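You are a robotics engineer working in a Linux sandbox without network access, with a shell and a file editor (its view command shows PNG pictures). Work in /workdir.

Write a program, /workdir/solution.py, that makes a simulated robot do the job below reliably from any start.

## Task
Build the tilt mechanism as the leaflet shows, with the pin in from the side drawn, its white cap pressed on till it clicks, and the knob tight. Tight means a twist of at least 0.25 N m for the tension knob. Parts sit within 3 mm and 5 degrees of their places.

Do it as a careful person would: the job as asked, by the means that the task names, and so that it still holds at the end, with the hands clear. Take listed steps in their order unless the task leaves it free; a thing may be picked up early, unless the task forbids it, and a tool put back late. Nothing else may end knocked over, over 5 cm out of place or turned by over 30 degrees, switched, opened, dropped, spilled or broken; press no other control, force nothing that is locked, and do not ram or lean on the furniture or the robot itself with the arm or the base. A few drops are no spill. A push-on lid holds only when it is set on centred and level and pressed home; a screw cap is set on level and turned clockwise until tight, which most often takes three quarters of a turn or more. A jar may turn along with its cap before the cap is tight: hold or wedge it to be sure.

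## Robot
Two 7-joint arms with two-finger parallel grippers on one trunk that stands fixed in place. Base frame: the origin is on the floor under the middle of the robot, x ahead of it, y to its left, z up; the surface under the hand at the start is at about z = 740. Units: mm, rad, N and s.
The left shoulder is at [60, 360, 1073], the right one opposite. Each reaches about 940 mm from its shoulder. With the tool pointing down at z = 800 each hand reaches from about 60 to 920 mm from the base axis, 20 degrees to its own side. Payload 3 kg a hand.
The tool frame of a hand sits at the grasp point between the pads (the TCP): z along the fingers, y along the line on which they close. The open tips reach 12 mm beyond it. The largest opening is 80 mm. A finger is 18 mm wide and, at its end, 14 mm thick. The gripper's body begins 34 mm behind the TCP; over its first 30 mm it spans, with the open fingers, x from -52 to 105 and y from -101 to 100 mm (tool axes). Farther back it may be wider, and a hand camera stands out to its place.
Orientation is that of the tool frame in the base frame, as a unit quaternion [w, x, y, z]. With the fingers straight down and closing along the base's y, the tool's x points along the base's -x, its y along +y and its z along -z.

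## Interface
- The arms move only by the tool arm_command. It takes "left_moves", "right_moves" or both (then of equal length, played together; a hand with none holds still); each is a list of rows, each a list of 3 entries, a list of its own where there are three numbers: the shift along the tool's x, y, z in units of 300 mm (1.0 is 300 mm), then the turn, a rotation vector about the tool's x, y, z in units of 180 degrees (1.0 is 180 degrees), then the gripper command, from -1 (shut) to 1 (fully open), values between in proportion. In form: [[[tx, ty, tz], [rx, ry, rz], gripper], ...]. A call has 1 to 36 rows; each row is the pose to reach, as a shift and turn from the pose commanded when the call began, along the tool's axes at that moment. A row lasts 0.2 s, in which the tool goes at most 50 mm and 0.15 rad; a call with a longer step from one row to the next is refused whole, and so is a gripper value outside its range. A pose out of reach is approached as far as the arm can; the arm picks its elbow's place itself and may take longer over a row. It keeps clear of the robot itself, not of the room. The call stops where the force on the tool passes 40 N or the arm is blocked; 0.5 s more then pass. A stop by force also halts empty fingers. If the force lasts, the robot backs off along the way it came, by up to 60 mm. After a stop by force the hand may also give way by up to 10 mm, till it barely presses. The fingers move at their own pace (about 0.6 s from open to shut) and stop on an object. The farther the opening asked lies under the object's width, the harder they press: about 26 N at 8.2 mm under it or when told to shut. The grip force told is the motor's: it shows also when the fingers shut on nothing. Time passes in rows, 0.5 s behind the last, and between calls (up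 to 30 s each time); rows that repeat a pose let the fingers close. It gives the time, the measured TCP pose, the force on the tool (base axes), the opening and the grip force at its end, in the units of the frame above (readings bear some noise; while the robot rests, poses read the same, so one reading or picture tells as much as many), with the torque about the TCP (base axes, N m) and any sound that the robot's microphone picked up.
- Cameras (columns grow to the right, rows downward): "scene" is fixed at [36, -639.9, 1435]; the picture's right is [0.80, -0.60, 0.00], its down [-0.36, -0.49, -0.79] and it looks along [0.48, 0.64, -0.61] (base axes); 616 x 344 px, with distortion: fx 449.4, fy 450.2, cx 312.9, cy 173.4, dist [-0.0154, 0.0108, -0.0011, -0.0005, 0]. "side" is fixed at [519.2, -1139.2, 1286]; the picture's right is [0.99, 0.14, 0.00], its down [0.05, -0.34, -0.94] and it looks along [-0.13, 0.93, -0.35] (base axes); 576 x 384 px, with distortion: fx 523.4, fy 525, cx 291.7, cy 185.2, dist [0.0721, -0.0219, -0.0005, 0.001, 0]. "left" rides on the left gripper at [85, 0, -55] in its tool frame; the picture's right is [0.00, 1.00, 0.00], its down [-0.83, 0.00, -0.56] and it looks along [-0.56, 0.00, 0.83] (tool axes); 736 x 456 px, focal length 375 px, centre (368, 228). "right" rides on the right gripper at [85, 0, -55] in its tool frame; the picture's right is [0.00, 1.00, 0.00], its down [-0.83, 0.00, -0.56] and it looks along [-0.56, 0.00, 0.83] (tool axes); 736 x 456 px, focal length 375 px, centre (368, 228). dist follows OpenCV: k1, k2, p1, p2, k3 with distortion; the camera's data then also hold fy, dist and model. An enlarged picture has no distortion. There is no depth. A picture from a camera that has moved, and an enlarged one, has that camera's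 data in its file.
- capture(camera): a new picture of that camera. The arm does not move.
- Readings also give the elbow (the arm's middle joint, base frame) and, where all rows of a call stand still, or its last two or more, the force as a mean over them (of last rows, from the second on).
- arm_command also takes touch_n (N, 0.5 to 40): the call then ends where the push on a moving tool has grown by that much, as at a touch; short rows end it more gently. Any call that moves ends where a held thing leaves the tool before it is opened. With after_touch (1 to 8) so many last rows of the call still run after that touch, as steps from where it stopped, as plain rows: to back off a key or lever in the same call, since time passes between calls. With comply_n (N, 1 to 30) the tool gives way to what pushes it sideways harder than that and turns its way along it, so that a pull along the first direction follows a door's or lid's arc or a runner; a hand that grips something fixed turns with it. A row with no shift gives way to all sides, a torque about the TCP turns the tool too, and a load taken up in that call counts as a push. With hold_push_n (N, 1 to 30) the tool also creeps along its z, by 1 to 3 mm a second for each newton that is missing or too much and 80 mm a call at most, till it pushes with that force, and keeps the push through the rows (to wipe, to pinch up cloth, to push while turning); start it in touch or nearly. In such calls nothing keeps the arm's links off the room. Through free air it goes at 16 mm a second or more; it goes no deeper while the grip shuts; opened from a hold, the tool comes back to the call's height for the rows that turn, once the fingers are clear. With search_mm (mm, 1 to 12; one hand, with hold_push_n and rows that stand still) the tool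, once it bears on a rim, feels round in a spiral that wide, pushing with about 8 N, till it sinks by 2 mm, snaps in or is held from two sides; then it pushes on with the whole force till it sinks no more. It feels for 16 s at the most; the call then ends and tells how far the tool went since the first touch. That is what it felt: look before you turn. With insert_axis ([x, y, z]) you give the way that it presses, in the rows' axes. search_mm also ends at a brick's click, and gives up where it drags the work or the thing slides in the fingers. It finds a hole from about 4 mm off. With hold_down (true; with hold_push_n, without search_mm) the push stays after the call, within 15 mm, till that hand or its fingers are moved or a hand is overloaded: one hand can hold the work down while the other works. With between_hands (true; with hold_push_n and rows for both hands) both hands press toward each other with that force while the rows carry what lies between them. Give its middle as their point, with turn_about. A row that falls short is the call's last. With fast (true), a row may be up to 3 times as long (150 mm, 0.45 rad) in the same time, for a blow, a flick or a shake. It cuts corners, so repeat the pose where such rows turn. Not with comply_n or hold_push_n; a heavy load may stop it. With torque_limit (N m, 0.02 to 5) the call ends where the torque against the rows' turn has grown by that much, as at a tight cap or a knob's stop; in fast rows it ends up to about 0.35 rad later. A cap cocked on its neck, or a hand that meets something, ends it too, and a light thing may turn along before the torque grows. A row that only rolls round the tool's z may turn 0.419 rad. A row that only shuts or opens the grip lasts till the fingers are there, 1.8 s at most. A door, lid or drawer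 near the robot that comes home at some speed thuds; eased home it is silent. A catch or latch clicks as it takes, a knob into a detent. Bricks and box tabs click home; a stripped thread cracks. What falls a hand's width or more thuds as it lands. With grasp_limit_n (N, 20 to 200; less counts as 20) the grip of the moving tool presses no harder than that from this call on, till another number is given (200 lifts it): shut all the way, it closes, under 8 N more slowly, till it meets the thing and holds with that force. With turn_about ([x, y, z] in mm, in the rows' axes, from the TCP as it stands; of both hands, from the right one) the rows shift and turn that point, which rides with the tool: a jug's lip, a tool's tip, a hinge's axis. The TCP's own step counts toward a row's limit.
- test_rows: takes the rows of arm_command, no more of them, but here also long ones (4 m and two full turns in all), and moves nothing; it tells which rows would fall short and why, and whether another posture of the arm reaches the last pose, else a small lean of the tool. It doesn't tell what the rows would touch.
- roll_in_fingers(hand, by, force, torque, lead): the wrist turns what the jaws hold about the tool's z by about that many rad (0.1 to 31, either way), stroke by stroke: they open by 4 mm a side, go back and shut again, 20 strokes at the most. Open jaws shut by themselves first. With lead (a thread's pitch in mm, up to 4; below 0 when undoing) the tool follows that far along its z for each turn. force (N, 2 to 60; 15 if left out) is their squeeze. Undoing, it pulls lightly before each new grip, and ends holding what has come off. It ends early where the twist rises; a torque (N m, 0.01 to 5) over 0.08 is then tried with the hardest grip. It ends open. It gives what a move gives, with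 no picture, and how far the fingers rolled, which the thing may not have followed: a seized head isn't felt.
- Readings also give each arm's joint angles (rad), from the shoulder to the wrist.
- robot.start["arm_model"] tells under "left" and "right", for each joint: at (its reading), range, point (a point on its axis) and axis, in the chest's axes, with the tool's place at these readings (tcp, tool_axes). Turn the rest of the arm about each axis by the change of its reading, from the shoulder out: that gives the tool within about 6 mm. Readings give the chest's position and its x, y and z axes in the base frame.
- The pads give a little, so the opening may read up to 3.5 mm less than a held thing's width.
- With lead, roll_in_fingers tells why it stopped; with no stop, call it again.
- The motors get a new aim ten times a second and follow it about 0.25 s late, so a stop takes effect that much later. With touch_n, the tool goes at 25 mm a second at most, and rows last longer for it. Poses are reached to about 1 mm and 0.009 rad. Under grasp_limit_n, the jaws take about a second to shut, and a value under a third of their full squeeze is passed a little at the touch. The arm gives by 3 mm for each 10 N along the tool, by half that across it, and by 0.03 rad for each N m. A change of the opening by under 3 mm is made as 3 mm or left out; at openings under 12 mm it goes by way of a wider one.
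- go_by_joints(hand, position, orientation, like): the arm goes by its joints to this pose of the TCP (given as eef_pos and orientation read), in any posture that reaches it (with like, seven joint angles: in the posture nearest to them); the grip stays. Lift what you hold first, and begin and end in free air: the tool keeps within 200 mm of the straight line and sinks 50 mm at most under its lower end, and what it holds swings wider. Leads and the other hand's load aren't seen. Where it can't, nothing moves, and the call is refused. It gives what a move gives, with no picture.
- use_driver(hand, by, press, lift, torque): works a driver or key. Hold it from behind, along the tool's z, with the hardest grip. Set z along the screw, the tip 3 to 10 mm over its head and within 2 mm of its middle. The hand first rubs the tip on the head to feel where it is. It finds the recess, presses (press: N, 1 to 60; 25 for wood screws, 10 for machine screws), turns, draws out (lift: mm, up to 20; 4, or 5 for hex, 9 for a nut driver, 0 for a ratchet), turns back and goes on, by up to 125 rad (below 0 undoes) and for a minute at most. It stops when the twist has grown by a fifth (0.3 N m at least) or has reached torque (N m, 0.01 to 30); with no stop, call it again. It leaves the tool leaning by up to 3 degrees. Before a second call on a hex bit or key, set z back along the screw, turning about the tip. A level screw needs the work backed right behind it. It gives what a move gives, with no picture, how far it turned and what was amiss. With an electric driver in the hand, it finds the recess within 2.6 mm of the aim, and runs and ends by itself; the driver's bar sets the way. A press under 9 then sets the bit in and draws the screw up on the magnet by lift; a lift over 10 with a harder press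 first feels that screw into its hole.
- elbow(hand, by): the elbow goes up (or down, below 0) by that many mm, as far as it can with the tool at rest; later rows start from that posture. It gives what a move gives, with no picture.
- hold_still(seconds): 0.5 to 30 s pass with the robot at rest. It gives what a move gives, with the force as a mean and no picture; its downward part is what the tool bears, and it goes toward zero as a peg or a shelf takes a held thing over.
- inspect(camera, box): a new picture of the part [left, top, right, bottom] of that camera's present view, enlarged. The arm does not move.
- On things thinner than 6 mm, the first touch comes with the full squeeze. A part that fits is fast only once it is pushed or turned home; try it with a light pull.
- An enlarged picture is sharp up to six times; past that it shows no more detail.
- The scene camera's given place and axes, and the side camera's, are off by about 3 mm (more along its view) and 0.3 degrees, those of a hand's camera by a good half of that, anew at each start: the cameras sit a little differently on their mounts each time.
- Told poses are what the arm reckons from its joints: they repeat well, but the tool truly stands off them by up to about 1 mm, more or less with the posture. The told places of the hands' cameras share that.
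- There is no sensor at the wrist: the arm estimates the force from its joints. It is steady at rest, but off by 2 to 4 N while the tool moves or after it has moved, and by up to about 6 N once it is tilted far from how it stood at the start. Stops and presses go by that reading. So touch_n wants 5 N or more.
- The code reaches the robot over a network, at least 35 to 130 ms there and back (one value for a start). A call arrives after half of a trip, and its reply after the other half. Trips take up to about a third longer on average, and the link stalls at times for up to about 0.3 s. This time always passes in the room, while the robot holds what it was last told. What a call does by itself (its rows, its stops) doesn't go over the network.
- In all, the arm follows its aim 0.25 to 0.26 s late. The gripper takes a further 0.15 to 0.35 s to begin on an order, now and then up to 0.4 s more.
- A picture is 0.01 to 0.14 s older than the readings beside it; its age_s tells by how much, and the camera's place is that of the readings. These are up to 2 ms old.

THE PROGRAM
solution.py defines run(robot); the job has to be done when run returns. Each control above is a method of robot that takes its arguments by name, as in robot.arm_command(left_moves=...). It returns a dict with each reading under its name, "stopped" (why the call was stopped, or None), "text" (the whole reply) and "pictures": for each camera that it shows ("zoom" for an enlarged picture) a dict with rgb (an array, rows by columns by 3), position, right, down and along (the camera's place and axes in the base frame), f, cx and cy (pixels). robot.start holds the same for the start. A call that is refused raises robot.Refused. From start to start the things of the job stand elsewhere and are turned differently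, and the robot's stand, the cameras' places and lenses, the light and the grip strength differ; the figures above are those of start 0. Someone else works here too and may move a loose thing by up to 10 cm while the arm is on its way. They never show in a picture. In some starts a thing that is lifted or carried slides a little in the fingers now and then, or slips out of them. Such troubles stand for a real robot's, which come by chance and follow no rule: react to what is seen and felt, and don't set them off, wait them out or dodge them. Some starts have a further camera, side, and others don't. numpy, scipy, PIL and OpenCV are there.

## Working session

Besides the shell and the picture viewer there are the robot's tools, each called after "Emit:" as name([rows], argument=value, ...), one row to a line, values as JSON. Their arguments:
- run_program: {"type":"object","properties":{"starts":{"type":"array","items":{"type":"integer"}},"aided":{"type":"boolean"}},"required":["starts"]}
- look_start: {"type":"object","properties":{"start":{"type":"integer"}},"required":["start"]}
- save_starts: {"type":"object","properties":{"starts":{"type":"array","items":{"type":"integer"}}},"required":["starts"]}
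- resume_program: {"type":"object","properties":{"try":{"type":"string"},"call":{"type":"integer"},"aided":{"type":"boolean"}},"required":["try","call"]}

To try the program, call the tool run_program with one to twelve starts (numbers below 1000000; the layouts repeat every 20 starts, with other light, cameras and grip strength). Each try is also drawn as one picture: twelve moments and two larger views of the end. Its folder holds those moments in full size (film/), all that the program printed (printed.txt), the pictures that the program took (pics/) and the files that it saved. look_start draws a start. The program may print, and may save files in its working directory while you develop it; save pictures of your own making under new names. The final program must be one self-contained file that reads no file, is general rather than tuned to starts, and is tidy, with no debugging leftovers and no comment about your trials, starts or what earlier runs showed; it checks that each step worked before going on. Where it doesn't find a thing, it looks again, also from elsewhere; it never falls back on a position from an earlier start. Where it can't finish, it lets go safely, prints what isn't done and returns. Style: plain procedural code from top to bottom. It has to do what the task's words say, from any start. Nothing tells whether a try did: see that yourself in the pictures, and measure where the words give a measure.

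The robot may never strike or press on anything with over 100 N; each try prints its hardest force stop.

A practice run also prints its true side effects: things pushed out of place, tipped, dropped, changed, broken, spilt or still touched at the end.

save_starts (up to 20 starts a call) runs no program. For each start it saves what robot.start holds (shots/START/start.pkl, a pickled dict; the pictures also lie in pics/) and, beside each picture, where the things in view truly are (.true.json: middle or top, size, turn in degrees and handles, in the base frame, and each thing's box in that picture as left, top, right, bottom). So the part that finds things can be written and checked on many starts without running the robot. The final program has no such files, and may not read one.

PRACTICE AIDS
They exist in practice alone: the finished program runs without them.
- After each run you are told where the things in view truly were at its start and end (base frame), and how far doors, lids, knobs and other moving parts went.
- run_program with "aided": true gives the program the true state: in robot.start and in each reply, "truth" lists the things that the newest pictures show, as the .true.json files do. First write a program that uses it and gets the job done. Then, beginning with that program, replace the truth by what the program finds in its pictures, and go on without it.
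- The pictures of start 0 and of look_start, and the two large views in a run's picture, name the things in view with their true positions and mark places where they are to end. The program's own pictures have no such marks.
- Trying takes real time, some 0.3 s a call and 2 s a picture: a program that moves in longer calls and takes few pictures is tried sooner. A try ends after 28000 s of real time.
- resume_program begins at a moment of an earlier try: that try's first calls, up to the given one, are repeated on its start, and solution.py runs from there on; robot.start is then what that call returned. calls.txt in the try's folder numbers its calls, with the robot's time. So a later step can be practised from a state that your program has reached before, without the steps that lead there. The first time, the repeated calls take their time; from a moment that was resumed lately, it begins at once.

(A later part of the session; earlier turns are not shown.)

```bash
cd /workdir && cat p4_find.py
```

```text
# ---------------------------------------------------------------- finding things on the table

CELL, CORNER, CELLS = 3.0, np.array([150.0, -650.0]), (334, 467)     # a grid over the table, x by y
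VIEWPOINTS = [(620, 190, 0.4), (450, 190, 0.4), (690, 230, 0.2), (540, 320, 0.4), (380, 290, 0.4), (680, 130, 0.4),
              (530, 130, 0.2)]                                       # x, y to the hand's own side, tilt
LABEL = {colour: number for number, colour in enumerate(COLOURS)}


def sure(name):
    """The share of edges that makes a match; more for the plain cap, once its cradle may be empty."""
    return 0.72 if name == "cap" and name in state.cradles else 0.55


def rays_through(view, pixels):
    return np.insert((pixels - view["centre"]) / view["f"], 2, 1, axis=-1) @ view["T"][:3, :3].T


def colour_map(view, grey):
    """The label of the nearest colour for each pixel, given the table's grey.
    It is -1 where the hand hides the table, or where that is seen at too flat an angle."""
    r, g, b = np.moveaxis(np.log((view["soft"] + 4) / (grey + 4)), 2, 0)
    tone = np.stack([r - g, b - g, (r + g + b) / 3], 2)
    labels = np.argmin([length((tone - colour) / (1, 1, 5)) for colour in COLOURS.values()], 0).astype(np.float32)
    rays = rays_through(view, np.indices(view["size"]).T)
    labels[silhouette(view, view["hand"], 10) | (rays[..., 2] > -0.33 * length(rays))] = -1
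    return labels


def footprint(view, colour, heights):
    """Over the grid: 1 where the view shows the colour at all of these heights, -1 where not, 0 where it can't tell."""
    lens, layers = np.r_[np.c_[np.eye(2) * view["f"], view["centre"]], [[0, 0, 1]]], []
    for z in heights:
        cell_to_pixel = lens @ view["back"][:3] @ [[0, CELL, CORNER[0]], [CELL, 0, CORNER[1]], [0, 0, TABLE + z], [0, 0, 1]]
        seen = cv2.warpPerspective(view["labels"], cell_to_pixel, CELLS[::-1], borderValue=-1,
                                   flags=cv2.INTER_NEAREST | cv2.WARP_INVERSE_MAP)
        layers.append(np.where(seen == LABEL[colour], 1, np.where(seen < 0, 0, -1)))
    return np.min(layers, 0).astype(np.float32)


def note_leaflet(view):
    """Place the leaflet: it leans back from the near edge of the cells that most views show white."""
    state.white += footprint(view, "white", [0])
    cells = cv2.blur(np.float32(state.white > 0), (15, 15)) > 0.4
    columns = np.flatnonzero(cells.any(0))[::4]
    foot = np.c_[CORNER + CELL * np.c_[cells.argmax(0)[columns], columns], np.full(len(columns), TABLE)]
    state.leaflet = (foot[:, None] + np.arange(0, 270, 12)[:, None] * (0.7, 0, 1)).reshape(-1, 3)


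def blank_leaflet(view):
    """Take the leaflet with its drawings out of a view's labels."""
    points = state.leaflet[apply(view["back"], state.leaflet)[:, 2] > 60]
    if len(points):
        cv2.fillConvexPoly(view["labels"], cv2.convexHull(project(view, points).astype(np.int32)), -1)


def sightings(view, name):
    """Rough poses, each after its score, at which the view shows the colour and the outline of a thing."""
    sign = LOOKS[name]
    cells = cv2.GaussianBlur(footprint(view, sign.colour, sign.heights), (0, 0), 0.7)
    half = int(length(sign.outline).max() / CELL) + 5
    marked = np.argwhere(cells > 0.5)
    if len(marked) < 10:
        return []
    low, high = np.maximum(marked.min(0) - half, 0), marked.max(0) + half
    yaws, scores, found = np.linspace(0, PI, sign.yaws, endpoint=False), [], []
    for yaw in yaws:
        corners = (sign.outline @ flat(0, 0, 0, yaw)[:2, :2].T / CELL + half)[:, ::-1]
        body = cv2.fillPoly(np.zeros((2 * half + 1,) * 2, np.float32), [np.round(corners * 16).astype(np.int32)], 1, shift=4)
        core, rim = cv2.erode(body, None), cv2.dilate(body, None, iterations=2) - body
        scores.append(cv2.filter2D(cells[low[0]:high[0], low[1]:high[1]], -1, core / core.sum() - rim / rim.sum(),
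                                   borderType=cv2.BORDER_CONSTANT))
    best = np.max(scores, 0)
    while len(found) < 3 and best.max() > sign.least:
        i, j = np.unravel_index(best.argmax(), best.shape)
        T = flat(*(CORNER + CELL * (low + (i, j))), 0, yaws[np.argmax([score[i, j] for score in scores])])
        found.append((best[i, j], at_height(T, ground(T)) @ inv(sign.middle)))
        cv2.circle(best, (int(j), int(i)), half, 0, -1)
    return found


def ground(T):
    """The height of the table, or of the mat where that lies under a pose."""
    return TABLE + MAT * any((np.abs(apply(inv(mat), T[:3, 3])[:2]) < (130, 110)).all() for mat in state.places["mat"])


def resting(name, T):
    """The pose of a part, moved down or up till the part stands on the ground."""
    return shifted(T, (0, 0, ground(T) - cloud(SHAPES[name], T)[:, 2].min()))


def settled(name, T):
    """A measured pose, made level where it nearly is; a pin or cap gets its z as near to up as it can be."""
    if name in CRADLES:
        T = level(T) @ pose(turn=(0, np.arctan2(-T[2, 0], length(T[:2, 0])), 0))
    return level(T) if T[2, 2] > np.cos(0.04) else T


def middle_of(name, T):
    return apply(T, MIDDLES[name])[:2]


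def known_at(at, within):
    """The known places of parts that have their middle near a point."""
    return [T for name in SHAPES for T in state.places[name] if length(middle_of(name, T) - at) < within]


def covered(name, at):
    """Whether a point lies within the outline of a known part or cradle of another kind."""
    things = [(kind, T) for kind in SHAPES if kind not in CRADLES for T in state.places[kind]] + list(state.cradles.items())
    return any(cv2.pointPolygonTest(LOOKS[kind].outline.astype(np.float32),
                                    tuple(apply(inv(level(T) @ LOOKS[kind].middle), (*at, 0))[:2]), False) > 0
               for kind, T in things if kind != name)


def plate():
    return state.places["plate"][0]


def scenery():
    """The name and pose of each part that is known to be on the table or on the plate."""
    built = [(name, T @ seat) for T in state.places["plate"] for name, seat in state.built]
    return [(name, T) for name in SHAPES for T in state.places[name]] + built


def holder(name):
    """The hand that holds such a part, or None."""
    return next((hand for hand, held in state.held.items() if held.name == name), None)


def loose(name):
    """How many parts of a kind should be lying about."""
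    return 1 + (name == "stop") - bool(holder(name)) - [kind for kind, _ in state.built].count(name)


def missing():
    return [name for name in SHAPES if len(state.places[name]) < loose(name)]


def shape_of(hand, name):
    """The shape of a part; a rubber stop goes oval in the grip."""
    if name != "stop" or holder(name) != hand:
        return SHAPES[name]
    turn = pose(turn=six(state.held[hand].pose)[3:])
    oval = inv(turn) @ np.diag([1.005, (opening(hand) + 1) / PARTS[name].width, 1, 1]) @ turn
    return [dict(body, at=oval, back=inv(oval)) for body in SHAPES[name]]


def see(hand, name, guess, shift=1.5, tilt=0.004, spin=0.02, starts=(np.eye(4),), reach=4.0):
    """The pose of a part in a close view, and how well it matches. Each start is a pose from the guess."""
    shape, slack = shape_of(hand, name), [shift, shift, min(shift, 1.5), tilt, tilt, spin]
    if tilt > 0.04 or guess[2, 2] < np.cos(0.04):
        slack = [shift] * 3 + [max(tilt, 0.05)] * 3
    if name in CRADLES:
        slack[3] = 0
    elif name in ("stop", "cup", "cover"):
        slack[5] = 0
    elif name in ("spring", "knob") and len(starts) > 1:
        slack[5] = yaw_of(LOOKS[name].alike[1]) / 2
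    points = np.concatenate([cloud(shape, guess @ start)[::3] for start in starts])
    view = look(hand, np.concatenate([points + side * (reach + 2) for side in np.r_[np.eye(3), -np.eye(3)]]))
    view["hand"] = view["hand"][:1 if holder(name) == hand else 2]
    others = [(SHAPES[kind], T) for kind, T in scenery() if kind != name] + in_hand(OTHER[hand])
    others = [(thing, T) for thing, T in others if length((T - guess)[:3, 3]) < 150]
    matches = [fit([view], shape, guess @ start, slack, others, reach) for start in starts]
    return max(matches, key=lambda match: match[1] ** 3 * match[2])[:2]


def in_sight(view, point):
    """The pixel (row, column) at which a view shows a point, or None."""
    pixel = np.round(project(view, point)).astype(int)
    return tuple(pixel[::-1]) if ((pixel >= 0) & (pixel < view["size"])).all() else None


def is_match(view, name, T, share):
    """Whether a fit shows the part, and not merely an empty cradle."""
    pixel = in_sight(view, apply(T, HUBS[name]))
    return share > sure(name) and not (name in CRADLES and pixel and view["labels"][pixel] == LABEL["wood"])


def patches(view, name):
    """Points on the table behind those patches of a part's colour that nothing known accounts for, the largest first."""
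    if name in CRADLES:
        pale = view["soft"].min(2)
        mask = (pale > 1.12 * cv2.medianBlur(pale.astype(np.uint8), 41)) & (view["labels"] != LABEL["green"])
        known = [(SHAPES[kind][kind == "plate":], T) for kind, T in scenery()]
    else:
        mask = view["labels"] == LABEL[LOOKS[name].colour]
        known = [(SHAPES[kind], T) for kind, T in scenery() if LOOKS[kind].colour == LOOKS[name].colour]
    mask = np.uint8(mask & (view["labels"] >= 0) & ~silhouette(view, known, 4))
    mask = cv2.morphologyEx(cv2.morphologyEx(mask, cv2.MORPH_OPEN, None), cv2.MORPH_CLOSE, None, iterations=2)
    _, _, stats, pixels = cv2.connectedComponentsWithStats(mask)
    rays = rays_through(view, pixels)
    depths = (TABLE - view["T"][2, 3]) / rays[:, 2]
    areas = stats[:, cv2.CC_STAT_AREA] * (depths / view["f"]) ** 2 / np.sort(np.ptp(BOUNDS[name], axis=1))[1:].prod()
    points = view["T"][:3, 3] + depths[:, None] * rays
    off = points[:, :2] - state.places["mat"][0][:2, 3]
    likely = (depths > 0) & (areas > 0.12) & (areas < 3) & (off[:, 0] > -250) & (length(off) < 550)
    return points[likely][np.argsort(-areas[likely])][:3]


def tumbles(name, point, ray):
    """Poses in which a part may have come to lie, on the ground or on other things, along a ray that rises from a point."""
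    near = [(SHAPES[kind], inv(T)) for kind, T in scenery() if length(T[:3, 3] - point) < 150]
    for pitch in PITCHES[name]:
        for yaw in np.arange(24) * PI / 12:
            spin = flat(0, 0, 0, 4.6 * yaw * (name in ("spring", "knob")))
            T = flat(*point, yaw) @ pose(turn=(0, pitch, 0)) @ spin @ pose(-MIDDLES[name])
            outline = cloud(SHAPES[name], T)[::4]
            for up in np.arange(ground(T) - outline[:, 2].min(), 130, 4):
                if not any(inside(shape, apply(back, outline + up * ray)).mean() > 0.1 for shape, back in near):
                    break
            yield shifted(T, up * ray)


def covering(view, name, point, ray):
    """Poses along a ray that rises from a point, turned any way, whose silhouettes best cover the part's colour."""
    weights = np.where(view["labels"] == LABEL[LOOKS[name].colour], 1.0, -1.0 * (view["labels"] >= 0))[::3, ::3]
    bodies = [cloud([body], pose(-MIDDLES[name])) for body in SHAPES[name]]
    random = np.random.default_rng(0)

    def scored(T):
        mask = np.zeros(weights.shape, np.uint8)
        for points in bodies:
            cv2.fillConvexPoly(mask, cv2.convexHull(np.int32(project(view, apply(T, points)) * 16 / 3)), 1, shift=4)
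        return weights[mask > 0].sum(), T
    best = [scored(pose(point + random.uniform(15, 110) * ray, turn)) for turn in Rotation.random(3000, 0).as_rotvec()]
    for count, tries, spread in ((500, 8, 10), (150, 25, 6), (50, 60, 3), (24, 80, 1.5)):
        best = sorted(best, key=lambda entry: -entry[0])[:count]
        for k in list(range(count)) * tries:
            step = random.normal(size=7) * spread
            other = scored(shifted(best[k][1], step[:3] + 2 * step[3] * ray) @ pose(turn=step[4:] / 60))
            best[k] = max(best[k], other, key=lambda entry: entry[0])
    return [T @ pose(-MIDDLES[name]) for _, T in best]


def notice_fallen(hand, view, name):
    """Look for a missing part in any pose."""
    for point in patches(view, name):
        ray = (view["T"][:3, 3] - point) / (view["T"][2, 3] - point[2])
        rough = covering(view, name, point, ray) if name == "housing" else tumbles(name, point, ray)
        starts = [shifted(T, -point) for T in rough]
        T, share = see(hand, name, pose(point), 15, 0.2, starts=starts, reach=8)
        sunk = (resting(name, T) - T)[2, 3]
        if share > sure(name) - 0.15 and sunk < 15:
            T, share = see(hand, name, shifted(T, sunk * ray * (sunk > -10)), 2, 0.1, starts=LOOKS[name].alike)
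            doubt = 0.2 if name == "housing" else 0.05
            if is_match(view, name, T, share - doubt) and not known_at(middle_of(name, T), 8):
                return state.places[name].append(settled(name, T))


def notice(hand, early=False):
    """Enter in state.places what a whole view shows of loose parts where they were not known to be.
    Early views also place the leaflet; later ones also serve to look for parts that have fallen."""
    view = look(hand)
    view["labels"] = colour_map(view, state.grey.setdefault(hand, np.median(view["soft"].reshape(-1, 3), 0)))
    if early:
        note_leaflet(view)
    blank_leaflet(view)
    for score, T in sightings(view, "mat"):
        if score > state.mat_score:
            state.mat_score, state.places["mat"] = score, [T]
    seen = [(score, name, guess) for name in SHAPES if loose(name) for score, guess in sightings(view, name)]
    confirmed = [T for _, name, guess in seen for T in known_at(middle_of(name, guess), 12)]
    for _, name, guess in sorted(seen, key=lambda s: -s[0] - length(LOOKS[s[1]].outline).max() / 20):
        if known_at(middle_of(name, guess), 12) or covered(name, middle_of(name, guess)):
            continue
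        T, share = see(hand, name, guess, 3, spin=0.08, starts=LOOKS[name].alike + UPSIDE_DOWN.get(name, []), reach=6)
        if not is_match(view, name, T, share) or known_at(middle_of(name, T), 12):
            continue
        known, T = state.places[name], settled(name, T)
        stale = [k for k, old in enumerate(known) if not any(old is place for place in confirmed)]
        if len(known) < loose(name):
            known.append(T)
        elif stale:
            known[min(stale, key=lambda k: length(known[k][:2, 3] - T[:2, 3]))] = T
        else:
            continue
        confirmed.append(T)
        if name in CRADLES:
            state.cradles[name] = T
    if not early and state.places["mat"]:
        for name in missing():
            notice_fallen(hand, view, name)


def survey(at_least=0):
    """Look over the table from one viewpoint after another till every loose part is found."""
    for number, (x, y, tilt) in enumerate(VIEWPOINTS):
        if not missing() and state.places["mat"] and number >= at_least:
            return
        move({hand: at_height(tool(hand), max(tool(hand)[2, 3], 1060)) for hand in SIDE})
        move({hand: down((x, SIDE[hand] * y, 1060), 0, tilt) for hand in SIDE})
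        for hand in SIDE:
            if state.cameras[hand].share < 0.65 and hand not in state.held:
                calibrate(hand)
            notice(hand, number < at_least)


def locate(name):
    """The known places of a kind of part, looked for afresh if there are none."""
    if not state.places[name]:
        survey()
    if not state.places[name] or not state.places["mat"]:
        raise Setback(f"the {name} is nowhere to be seen")
    return state.places[name]


def check_plate(hand):
    """Measure where the plate is; where it has gone from its place, forget that and tell so."""
    T, share = see(hand, "plate", plate(), spin=0.012)
    if share < sure("plate"):
        T, share = see(hand, "plate", plate(), 5, spin=0.06, reach=12)
    if share < sure("plate"):
        state.places["plate"] = []
        raise Setback("the plate is not where it was")
    state.places["plate"] = [level(T)]


def check_grip(hand):
    """Measure how the held part sits in the fingers. Tells whether it could be made out."""
    held = state.held[hand]
    guess = tool(hand) @ held.pose
    T, share = see(hand, held.name, guess, tilt=0.03)
    if share < sure(held.name) + 0.1 or apart(T, guess) > 4:
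        slides = [inv(held.pose) @ pose((x, 0, z), (0, pitch, 0)) @ held.pose
                  for x in (0, -6, 6) for z in (0, 7, 14) for pitch in (0, -0.15, 0.15, -0.3, 0.3)]
        T, share = see(hand, held.name, see(hand, held.name, guess, 4, 0.1, starts=slides, reach=7)[0], tilt=0.03)
    seen = share > sure(held.name) - 0.05
    if seen:
        held.pose = inv(tool(hand)) @ T
    return seen
```

```bash
cd /workdir && cat p1_geom.py p2_parts.py
```

```text
import re
from contextlib import suppress
from types import SimpleNamespace

import cv2
import numpy as np
from scipy.spatial import cKDTree
from scipy.spatial.transform import Rotation

PI = np.pi


# ---------------------------------------------------------------- poses (4 x 4, mm and rad)

def pose(at=(0, 0, 0), turn=(0, 0, 0)):
    T = np.eye(4)
    T[:3, :3] = cv2.Rodrigues(np.array(turn, float))[0]
    T[:3, 3] = at
    return T


def flat(x, y, z, yaw=0.0):
    return pose((x, y, z), (0, 0, yaw))


def inv(T):
    return np.linalg.inv(T)


def apply(T, points):
    return np.asarray(points, float) @ T[:3, :3].T + T[:3, 3]


def six(T):
    """Shift and rotation vector of a pose."""
    return np.r_[T[:3, 3], Rotation.from_matrix(T[:3, :3]).as_rotvec()]


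def yaw_of(T):
    return np.arctan2(T[1, 0], T[0, 0])


def level(T):
    return flat(*T[:3, 3], yaw_of(T))


def shifted(T, by):
    return pose(by) @ T


def at_height(T, z):
    return shifted(T, (0, 0, z - T[2, 3]))


def down(at, yaw=0.0, tilt=0.0):
    """A tool pose with the fingers down and the camera looking toward yaw; tilt raises the camera."""
    return flat(*at, yaw) @ pose(turn=(0, tilt, 0)) @ pose(turn=(0, PI, 0))


def apart(A, B):
    """How far two poses are apart, in mm, with a radian counted as 80."""
    return length(six(inv(A) @ B) * (1, 1, 1, 80, 80, 80))


def wrap(angle):
    return (angle + PI) % (2 * PI) - PI


def length(v):
    return np.linalg.norm(v, axis=-1)


# ---------------------------------------------------------------- shapes

def circle(r, gap=1.5):
    a = np.linspace(0, 2 * PI, max(16, int(2 * PI * r / gap)), endpoint=False)
    return r * np.c_[np.cos(a), np.sin(a)]


def rectangle(x0, x1, y0, y1):
    return [(x0, y0), (x1, y0), (x1, y1), (x0, y1)]


def rounded(corners, r):
    """A polygon with its corners rounded off."""
    corners, out = np.array(corners, float), []
    for a, b, c in zip(np.roll(corners, 1, 0), corners, np.roll(corners, -1, 0)):
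        u, v = (a - b) / length(a - b), (c - b) / length(c - b)
        cut = r / np.tan(np.arccos(u @ v) / 2)
        out += [b + cut * ((1 - t) ** 2 * u + t ** 2 * v) for t in np.linspace(0, 1, 7)]
    return np.array(out)


def trace(line, z, gap):
    """Evenly spaced points, each with its direction, along a closed line at height z."""
    line = np.r_[line, line[:1]]
    run = np.r_[0, np.cumsum(length(np.diff(line, axis=0)))]
    s = np.linspace(0, run[-1], max(16, int(run[-1] / gap)), endpoint=False) + gap / 2
    a, b = (np.c_[np.interp(t, run, line[:, 0]), np.interp(t, run, line[:, 1]), t * 0 + z] for t in (s, s + 0.01))
    return np.c_[a, (b - a) / np.maximum(length(b - a), 1e-9)[:, None]]


def solid(section, heights, edges, at):
    """A body for hiding tests: its section as a bitmap of 8 cells to the mm, a little shrunk."""
    low = section.min(0) - 1
    cells = np.zeros(((section.max(0) + 1 - low) * 8).astype(int)[::-1], np.uint8)
    cv2.fillPoly(cells, [np.round((section - low) * 8 * 16).astype(np.int32)], 1, shift=4)
    return dict(cells=cv2.erode(cells, np.ones((5, 5))), low=low, heights=heights, section=section,
                edges=np.concatenate(edges), at=at, back=inv(at))


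def prism(outline, z0, z1, at=np.eye(4), gap=2.0, holes=(), scales=(1, 1)):
    outline = np.array(outline, float)
    edges = [trace(line * scale, z, gap) for line in (outline, *holes) for z, scale in zip((z0, z1), scales)]
    if len(outline) <= 8:
        edges += [[[x, y, z, 0, 0, 1]] for x, y in outline for z in np.arange(z0 + gap / 2, z1, gap)]
    return solid(outline * min(scales), (z0, z1), edges, at)


def lathe(profile, at=np.eye(4), gap=1.5):
    """A turned body; the profile (radius, height) runs counterclockwise from its underside."""
    profile = np.array(profile, float)
    edges = [trace(circle(r, 0.3), z, gap) for r, z in profile if r > 0]
    body = solid(profile, None, edges, at)
    if profile[0, 0] == 0:
        body = solid(np.r_[profile, profile[::-1] * (-1, 1)], None, edges, at)
    return dict(body, profile=profile, gap=gap)


def coil(radius, wire, turns, heights):
    """A spring, whose wire is at these heights after these turns; a thin tube stands in for hiding tests."""
    t = np.arange(0, turns[-1], 0.02)
    line = np.c_[radius * np.cos(2 * PI * t), radius * np.sin(2 * PI * t), np.interp(t, turns, heights)]
    along = np.gradient(line, axis=0)
    rows = np.c_[line, along / length(along)[:, None]]
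    tube = rectangle(radius - wire / 2, radius + wire / 2, heights[0], heights[-1] - 1)
    return dict(solid(np.array(tube), None, [rows], np.eye(4)), wire=wire)


def outline_rows(body, eye):
    """The points and directions of a body's edges, and of the lines where it curves out of the eye's sight."""
    rows, side, away = [body["edges"]], np.arctan2(eye[1], eye[0]), length(eye[:2])
    if body["heights"]:
        return rows[0]
    if "wire" in body:
        out = np.cross(rows[0][:, 3:], eye - rows[0][:, :3])
        out = np.c_[out * body["wire"] / length(out)[:, None], out * 0]
        return np.r_[rows[0] + out, rows[0] - out]
    for (r0, z0), (r1, z1) in zip(body["profile"], body["profile"][1:]):
        if z1 - z0 < 2 or min(r0, r1) == 0:
            continue
        cosine = (r0 + (r1 - r0) / (z1 - z0) * (eye[2] - z0)) / max(away, 1e-6)
        if abs(cosine) < 1:
            t = np.arange(body["gap"] / 2, z1 - z0, body["gap"])[:, None] / (z1 - z0)
            for a in (side + np.arccos(cosine), side - np.arccos(cosine)):
                p, q = (np.array([r * np.cos(a), r * np.sin(a), z]) for r, z in ((r0, z0), (r1, z1)))
                rows.append(np.c_[p + t * (q - p), np.tile((q - p) / length(q - p), (len(t), 1))])
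    return np.concatenate(rows)


def cloud(shape, T):
    return np.concatenate([apply(T @ body["at"], body["edges"][::2, :3]) for body in shape])


def inside(shape, points):
    """Which of the points, given in the shape's frame, lie within it."""
    hit = np.zeros(len(points), bool)
    for body in shape:
        p = apply(body["back"], points)
        if body["heights"]:
            near = np.flatnonzero((p[:, 2] > body["heights"][0] + 0.15) & (p[:, 2] < body["heights"][1] - 0.15))
            q = p[near, :2]
        else:
            near, q = np.arange(len(p)), np.c_[np.hypot(p[:, 0], p[:, 1]), p[:, 2]]
        q = (q - body["low"]) * 8 + 0.5
        rows, cols = body["cells"].shape
        ok = (q[:, 0] > 0) & (q[:, 1] > 0) & (q[:, 0] < cols) & (q[:, 1] < rows)
        hit[near[ok]] |= body["cells"][q[ok, 1].astype(int), q[ok, 0].astype(int)] > 0
    return hit


# ---------------------------------------------------------------- fitting a shape to pictures

def project(view, points):
    p = apply(view["back"], points)
    return p[..., :2] / np.maximum(p[..., 2:], 1.0) * view["f"] + view["centre"]


def make_view(picture, shift=(0, 0, 0)):
    """A picture with its camera's pose, moved by shift."""
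    T = np.eye(4)
    T[:3, :3] = Rotation.from_matrix(np.array([picture[k] for k in ("right", "down", "along")]).T).as_matrix()
    T[:3, 3] = np.add(picture["position"], shift)
    rgb = np.asarray(picture["rgb"], np.float32)
    return dict(T=T, back=inv(T), f=picture["f"], centre=np.array([picture["cx"], picture["cy"]]) - 0.5,
                size=np.array(rgb.shape[1::-1]), soft=cv2.GaussianBlur(rgb, (0, 0), 0.8), hand=[])


def silhouette(view, things, margin):
    """The pixels of a view that these shapes, each with its pose, cover, and so many pixels round them."""
    mask = np.zeros(view["size"][::-1], np.uint8)
    for shape, T in things:
        for body in shape:
            line = cv2.convexHull(project(view, cloud([body], T)).astype(np.int32))
            if body["heights"] and np.ptp(body["heights"]) < 4:
                face = np.insert(body["section"], 2, body["heights"][1], axis=1)
                line = project(view, apply(T @ body["at"], face)).astype(np.int32)
            cv2.polylines(cv2.fillPoly(mask, [line], 1), [line], True, 1, 2 * margin)
    return mask > 0


def visible_edges(view, shape, T, others=()):
    """The edge points of a shape at pose T that the view shows, in the shape's frame."""
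    eye, rows = apply(inv(T), view["T"][:3, 3]), []
    for body in shape:
        e = outline_rows(body, apply(body["back"], eye))
        rows.append(np.c_[apply(body["at"], e[:, :3]), e[:, 3:] @ body["at"][:3, :3].T])
    rows = np.concatenate(rows)
    uv = project(view, apply(T, rows[:, :3]))
    rows = rows[((uv > 3) & (uv < view["size"] - 4)).all(1)]
    ray = (eye - rows[:, :3]) / length(eye - rows[:, :3])[:, None]
    seen = np.abs((ray * rows[:, 3:]).sum(1)) < 0.97
    steps = np.r_[0.5, 1:40:1.2, 40:150:2.5]
    for thing, at in [(shape, T), *others]:
        k = np.flatnonzero(seen)
        path = rows[k, None, :3] + steps[:, None] * ray[k, None]
        seen[k] = ~inside(thing, apply(inv(at) @ T, path.reshape(-1, 3))).reshape(len(k), len(steps)).any(1)
    for thing, at in view["hand"]:
        k = np.flatnonzero(seen)
        path = eye - np.minimum(np.arange(56, 220, 2.0), length(eye - rows[k, :3])[:, None])[..., None] * ray[k, None]
        seen[k] = ~inside(thing, apply(inv(at) @ T, path.reshape(-1, 3))).reshape(path.shape[:2]).any(1)
    return rows[seen]


def measure_edges(view, rows, T, reach):
    """For each edge point: how the pose moves it across the edge, and the offsets (mm) and
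    weights of the strongest edges that the picture has within reach of it."""
    points = apply(T, rows[:, :3])
    uv = project(view, points)
    along = project(view, apply(T, rows[:, :3] + 0.1 * rows[:, 3:])) - uv
    along /= length(along)[:, None]
    across = along[:, ::-1] * (1, -1)
    scale = view["f"] / apply(view["back"], points)[:, 2]
    moves = [project(view, apply(T @ pose(d[:3], d[3:]), rows[:, :3])) - uv for d in np.eye(6) * 1e-3]
    slope = np.stack([(m * across).sum(1) for m in moves], 1) * 1e3 / scale[:, None]
    s = np.arange(-int(reach * np.median(scale)) - 4, int(reach * np.median(scale)) + 5)
    line = uv[:, None] + s[:, None] * across[:, None]
    tone = sum(cv2.remap(view["soft"], (line + t * along[:, None]).astype(np.float32), None, cv2.INTER_LINEAR,
                         borderMode=cv2.BORDER_REPLICATE) for t in (-3, -1.5, 0, 1.5, 3)) / 5
    step = length(tone[:, 2:] - tone[:, :-2])
    a, b, c = step[:, :-2], step[:, 1:-1], step[:, 2:]
    contrast = b / (tone[:, 2:-2].mean(2) + 30)
    peak = np.where((b >= a) & (b > c), contrast, 0)
    best = np.argsort(-peak, 1)[:, :5]
    offset = s[2:-2] + 0.5 * (c - a) / np.maximum(2 * b - a - c, 1e-6)
    offset, peak = np.take_along_axis(offset, best, 1), np.take_along_axis(peak, best, 1)
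    noise = np.clip(3 * np.median(contrast), 0.03, 0.1)
    weight = peak ** 4 / (peak ** 4 + noise ** 4) * np.sqrt(peak / np.maximum(peak[:, :1], 1e-6))
    return slope, np.where(peak > 0, offset, 0) / scale[:, None], weight, np.maximum(0.1, 0.6 / scale)


def fit(views, shape, guess, slack, others=(), reach=4.0):
    """The pose near the guess that lays the shape's edges on those of the views, the share of its edge points
    found there, and their number. slack: how far the guess may be off, along and about the shape's axes."""
    T, slack, share = guess, np.maximum(slack, 1e-5), 0.0
    for stage, span in enumerate((reach, max(reach / 2.5, 1.2), 1.0)):
        found = [(view, visible_edges(view, shape, T, others)) for view in views]
        found = [measure_edges(view, rows, T, span) for view, rows in found if len(rows) > 10]
        if not found:
            return guess, 0.0, 0
        slope, offset, weight, sharp = (np.concatenate(x) for x in zip(*found))
        off = six(inv(guess) @ T)
        spread = np.minimum(slack, span / 2 / np.maximum(np.abs(slope).max(0), 1e-6))
        tries = np.random.default_rng(stage).normal(size=(12 if stage == 0 else 3, 6)) * spread
        tries[0] = 0
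        for blur in np.r_[np.geomspace(span / 3, 0.08, 12), 0, 0, 0]:
            width = np.maximum(blur, sharp)[:, None]
            miss = offset - (tries @ slope.T)[..., None]
            match = weight * np.exp(-0.5 * (miss / width) ** 2)
            pull = match / (match.sum(2, keepdims=True) + 0.1) / (4 * width ** 2)
            normal = np.einsum("kn,ni,nj->kij", pull.sum(2), slope, slope, optimize=True) + np.diag(slack ** -2.0)
            push = (pull * miss).sum(2) @ slope - (off + tries) / slack ** 2
            tries = tries + 1.3 * np.linalg.solve(normal, push[..., None])[..., 0]
        best = np.argmax(np.log(match.sum(2) + 0.1).sum(1) / 4 - 0.5 * (((off + tries) / slack) ** 2).sum(1))
        T = T @ pose(tries[best, :3], tries[best, 3:])
        share = ((np.abs(miss[best]) < 2.5 * width) & (weight > 0.3)).any(1).sum() / max(len(weight), 50)
    return T, float(share), len(weight)


# ---------------------------------------------------------------- the parts and the hand

ACROSS = pose(turn=(PI / 2, 0, 0))      # a section drawn in x and z, extruded toward -y
ALONG = pose(turn=(0, PI / 2, 0))       # a turned body whose axis is x
TABLE, MAT = 740.0, 3.0
BOLT_X, BOLT_TOP, PEGS_X, PIVOT_Z, CHEEK_Y = 50.0, 96.0, (79.0, -66.0), 28.0, 30.0


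def plate_shape():
    ear = np.array([(95, 40), (100, 68), (68, 72), (50, 40)], float)
    outline = rounded(np.r_[ear, ear[::-1] * (-1, 1), -ear, ear[::-1] * (1, -1)], 9.8)
    slots = [circle(4, 0.5) * (1.38, 1) + (x, y) for x in (-83, 83) for y in (-57, 57)]
    cheek = [(-56, 3.9), (56, 3.9), (56, 17.8), (20.1, 43.8), (-20.1, 43.8), (-56, 17.8)]
    bore = [circle(4.75, 0.3) + (0, PIVOT_Z)]
    posts = [lathe([(0, 3.9), (4, 3.9), (4, top - 1), (3, top), (0, top)], flat(x, 0, 0))
             for x, top in ((PEGS_X[0], 12.9), (PEGS_X[1], 12.9), (BOLT_X, BOLT_TOP))]
    return [prism(outline, 0, 3.9, gap=3, holes=slots), prism(cheek, 26.5, CHEEK_Y, ACROSS, holes=bore),
            prism(cheek, -CHEEK_Y, -26.5, ACROSS, holes=bore), *posts]


def knob_shape():
    a = np.linspace(0, 2 * PI, 120, endpoint=False)
    star = (24.3 + 2.67 * np.cos(6 * a))[:, None] * np.c_[np.cos(a), np.sin(a)]
    return [prism(star, 11, 25, gap=1.5, scales=(0.968, 1)), prism(star, 25, 28, gap=1.5, scales=(1, 0.888)),
            lathe([(0, 0), (12.05, 0), (13.08, 11), (0, 11)])]


def finger_shape():
    """The finger on the tool's +y side, with its pad's face in y = 0."""
    face = [(-8.6, -5.4), (8.6, -5.4), (8.6, 9.5), (6.3, 11.8), (-6.3, 11.8), (-8.6, 9.5)]
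    shank = [(8.4, -5.4), (14.4, -5.4), (25.4, -21.9), (25.4, -34), (16.9, -34), (16.9, -21.9)]
    return [prism(face, -9.5, 0, ACROSS, gap=1), prism(face, -14.4, -9.5, ACROSS, gap=1),
            prism(shank, -9.75, 9.75, flat(0, 0, 0, PI / 2) @ ACROSS, gap=1)]


FINGER = finger_shape()
SHAPES = {
    "plate": plate_shape(),
    "stop": [lathe([(4.6, 0), (12, 0), (12, 10), (5.6, 10), (4.6, 8.95)], gap=1)],
    "housing": [prism(rectangle(-80, 92, -25.5, 25.5), 0, 27.5, holes=[circle(4.6, 0.3) + (BOLT_X, 0)]),
                prism(circle(4.8, 0.3) + (0, 14), -25.5, 25.5, ACROSS, gap=1.5),
                lathe([(13.8, 27.5), (19.85, 27.5), (18, 60), (13.8, 60)], flat(-45, 0, 0))],
    "pin": [lathe([(0, -14), (8, -14), (9, -13), (9, 0), (4, 0), (4, 70.8), (2.8, 72), (0, 72)], ALONG, gap=1)],
    "cap": [lathe([(0, -17), (7.8, -17), (9, -15.8), (9, 0), (5.75, 0), (4.3, -1.45), (4.3, -11), (0, -11)], ALONG,
                  gap=1)],
    "cup": [lathe([(4.5, 0), (20, 0), (20, 11), (17.95, 11), (16.75, 9.8), (16.75, 3), (4.5, 3)])],
    "spring": [coil(13.45, 2.45, (0, 0.8, 4.7, 5.5), (2.5, 4.6, 35.4, 37.5))],
    "cover": [lathe([(20, 0), (24.4, 0), (21.9, 27), (4.45, 27), (4.45, 25), (18, 25)])],
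    "knob": knob_shape(),
}
CRADLES = {
    "pin": [prism(rectangle(-25, 89, -20, 20), -30, -19), prism(rectangle(5, 65, -9, 9), -19, -3)],
    "cap": [prism(rectangle(-28.5, 11.5, -24, 24), -29, -18), prism(rectangle(-15, -2, -13, 13), -18, -5)],
}
BOUNDS = {name: np.percentile(cloud(shape, np.eye(4)), (0, 100), axis=0).T for name, shape in SHAPES.items()}
MIDDLES = {name: bounds.mean(1) for name, bounds in BOUNDS.items()}

# Colours as log(red / green), log(blue / green) and log(brightness), against the bare table.
COLOURS = dict(table=(0, 0, 0), dark=(0.02, 0.06, -0.7), red=(0.77, -0.25, -0.3), blue=(-0.09, 0.17, -0.35),
               gold=(0.23, -0.7, -0.15), wood=(0.25, -0.33, -0.2), green=(-0.1, -0.1, -0.05), white=(0.04, -0.04, 0.5))


def looks(colour, outline, heights, yaws=1, middle=(0, 0, 0), alike=(0,), least=1.15):
    """How a thing shows from above: an outline of one colour between two heights, to be tried at so many yaws;
    where that outline's middle is in the thing's frame; the turns that leave it much the same; the least score."""
    return SimpleNamespace(colour=colour, outline=np.array(outline, float), heights=heights, yaws=yaws, least=least,
                           middle=pose(middle), alike=[pose(middle, (0, 0, a)) @ inv(pose(middle)) for a in alike])


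LOOKS = {   # the pin and the cap are told by their wooden cradles
    "mat": looks("green", rectangle(-130, 130, -110, 110), [MAT], 36, least=0.8),
    "plate": looks("dark", SHAPES["plate"][0]["section"], [MAT + 2], 45, alike=(0, PI)),
    "stop": looks("red", circle(12), [0, 10]),
    "housing": looks("blue", rectangle(-86, 86, -25.5, 25.5), [0, 27], 45, (6, 0, 0), (0, PI)),
    "pin": looks("wood", rectangle(-57, 57, -20, 20), [0, 11], 36, (32, 0, -30), (0, PI), 1.0),
    "cap": looks("wood", rectangle(-20, 20, -24, 24), [0, 11], 18, (-8.5, 0, -29), np.arange(4) * PI / 2, 0.95),
    "cup": looks("gold", circle(20), [0, 11]),
    "spring": looks("gold", circle(16), [2, 38], alike=np.arange(8) * PI / 4),
    "cover": looks("dark", circle(23), [0, 27]),
    "knob": looks("dark", circle(24), [12, 27], alike=np.arange(3) * PI / 9),
}
UPSIDE_DOWN = {name: [pose(2 * MIDDLES[name], (PI, 0, 0)) @ T for T in LOOKS[name].alike] for name in ("cup", "cover", "knob")}
PITCHES = {     # how far a part that has fallen may lie tipped about its y
    "plate": [0], "pin": [0.07], "cap": [-PI / 2, 0, PI / 2], "stop": np.arange(3) * PI / 4,
    "spring": np.arange(3) * PI / 4, **dict.fromkeys(UPSIDE_DOWN, np.arange(5) * PI / 4)}
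HUBS = dict(MIDDLES, pin=(-7, 0, 0), housing=(-45, 0, 47))      # where a part can be taken, however it lies


def handling(width, force, folds, grips, entry=0.0, drop=0.0):
    """How a part is held: its width, the squeeze, its symmetry about the upright, and tool poses in its frame,
    the best first; how far from its seat it first meets the others, and how far above the seat it is let go."""
    return SimpleNamespace(width=width, force=force, grips=grips, entry=entry, drop=drop,
                           folds=[flat(0, 0, 0, 2 * PI * k / folds) for k in range(folds)])


def leaning(height, tilts=(0, -0.15, -0.3)):
    return [down((0, 0, height), 0, tilt) for tilt in tilts]


PARTS = {
    "plate": handling(60, 200, 1, [down((0, 0, 33), 0, -0.3), down((3, 0, 33), PI), down((-15, 0, 33))]),
    "stop": handling(24, 20, 24, leaning(15, (0, 0.18, -0.15, -0.3)), 9),
    "housing": handling(37, 200, 1, [down((-45, 0, 54), yaw) for yaw in (-PI / 2, PI / 2)], 82),
    "pin": handling(18, 20, 1, [down((-14, 0, 4), 0, -0.33)], 72),
    "cap": handling(18, 20, 1, [down((-14.5, 0, 8.5), 0, -0.33)], 11.5),
    "cup": handling(40, 20, 24, leaning(15), 54.5, 9),
    "spring": handling(32, 20, 24, leaning(34), 51.5),
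    "cover": handling(45, 20, 24, leaning(22), 35.3),
    "knob": handling(46, 20, 6, leaning(24), 2),
}
SEATS = {   # in the plate's frame, whose x points to the bolt's end
    "stops": [flat(x, 0, 4) for x in PEGS_X],
    "housing": flat(0, 0, 14),
    "pin": flat(0, CHEEK_Y, PIVOT_Z - 0.3, -PI / 2),
    "cap": flat(0, -CHEEK_Y - 0.5, PIVOT_Z - 0.7, PI / 2),
    "cup": flat(BOLT_X, 0, 41.5),
    "spring": flat(BOLT_X, 0, 44.5),
    "cover": flat(BOLT_X, 0, 60.7),
    "knob": flat(BOLT_X, 0, 94.6),
}
KNOB_HOME_Z, THREAD_PITCH = 87.7, 1.25
SURELY_TIGHT = 0.6      # N m: the 0.25 that is asked for, and room for the error of the reading


def hand_boxes(shut, wide):
    """Boxes (x, y and z ranges, in the tool's frame) round the hand, with the jaws between these openings."""
    a, b = shut / 2, wide / 2
    finger = np.array([(-8.6, 8.6, a, b + 14.4, -6, 12), (-10, 10, a + 8, b + 25.5, -34, -6)])
    body = [(-18, 18, -100, 100, -70, -34), (-27, 27, -100, 100, -100, -70), (-52, -28, -16, 16, -80, -44),
            (72, 108, -13, 13, -81, -49), (29, 84, -13, 13, -94, -74), (-55, 55, -55, 55, -260, -94)]
    return np.r_[finger, finger[:, [0, 1, 3, 2, 4, 5]] * (1, 1, -1, -1, 1, 1), body]
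```

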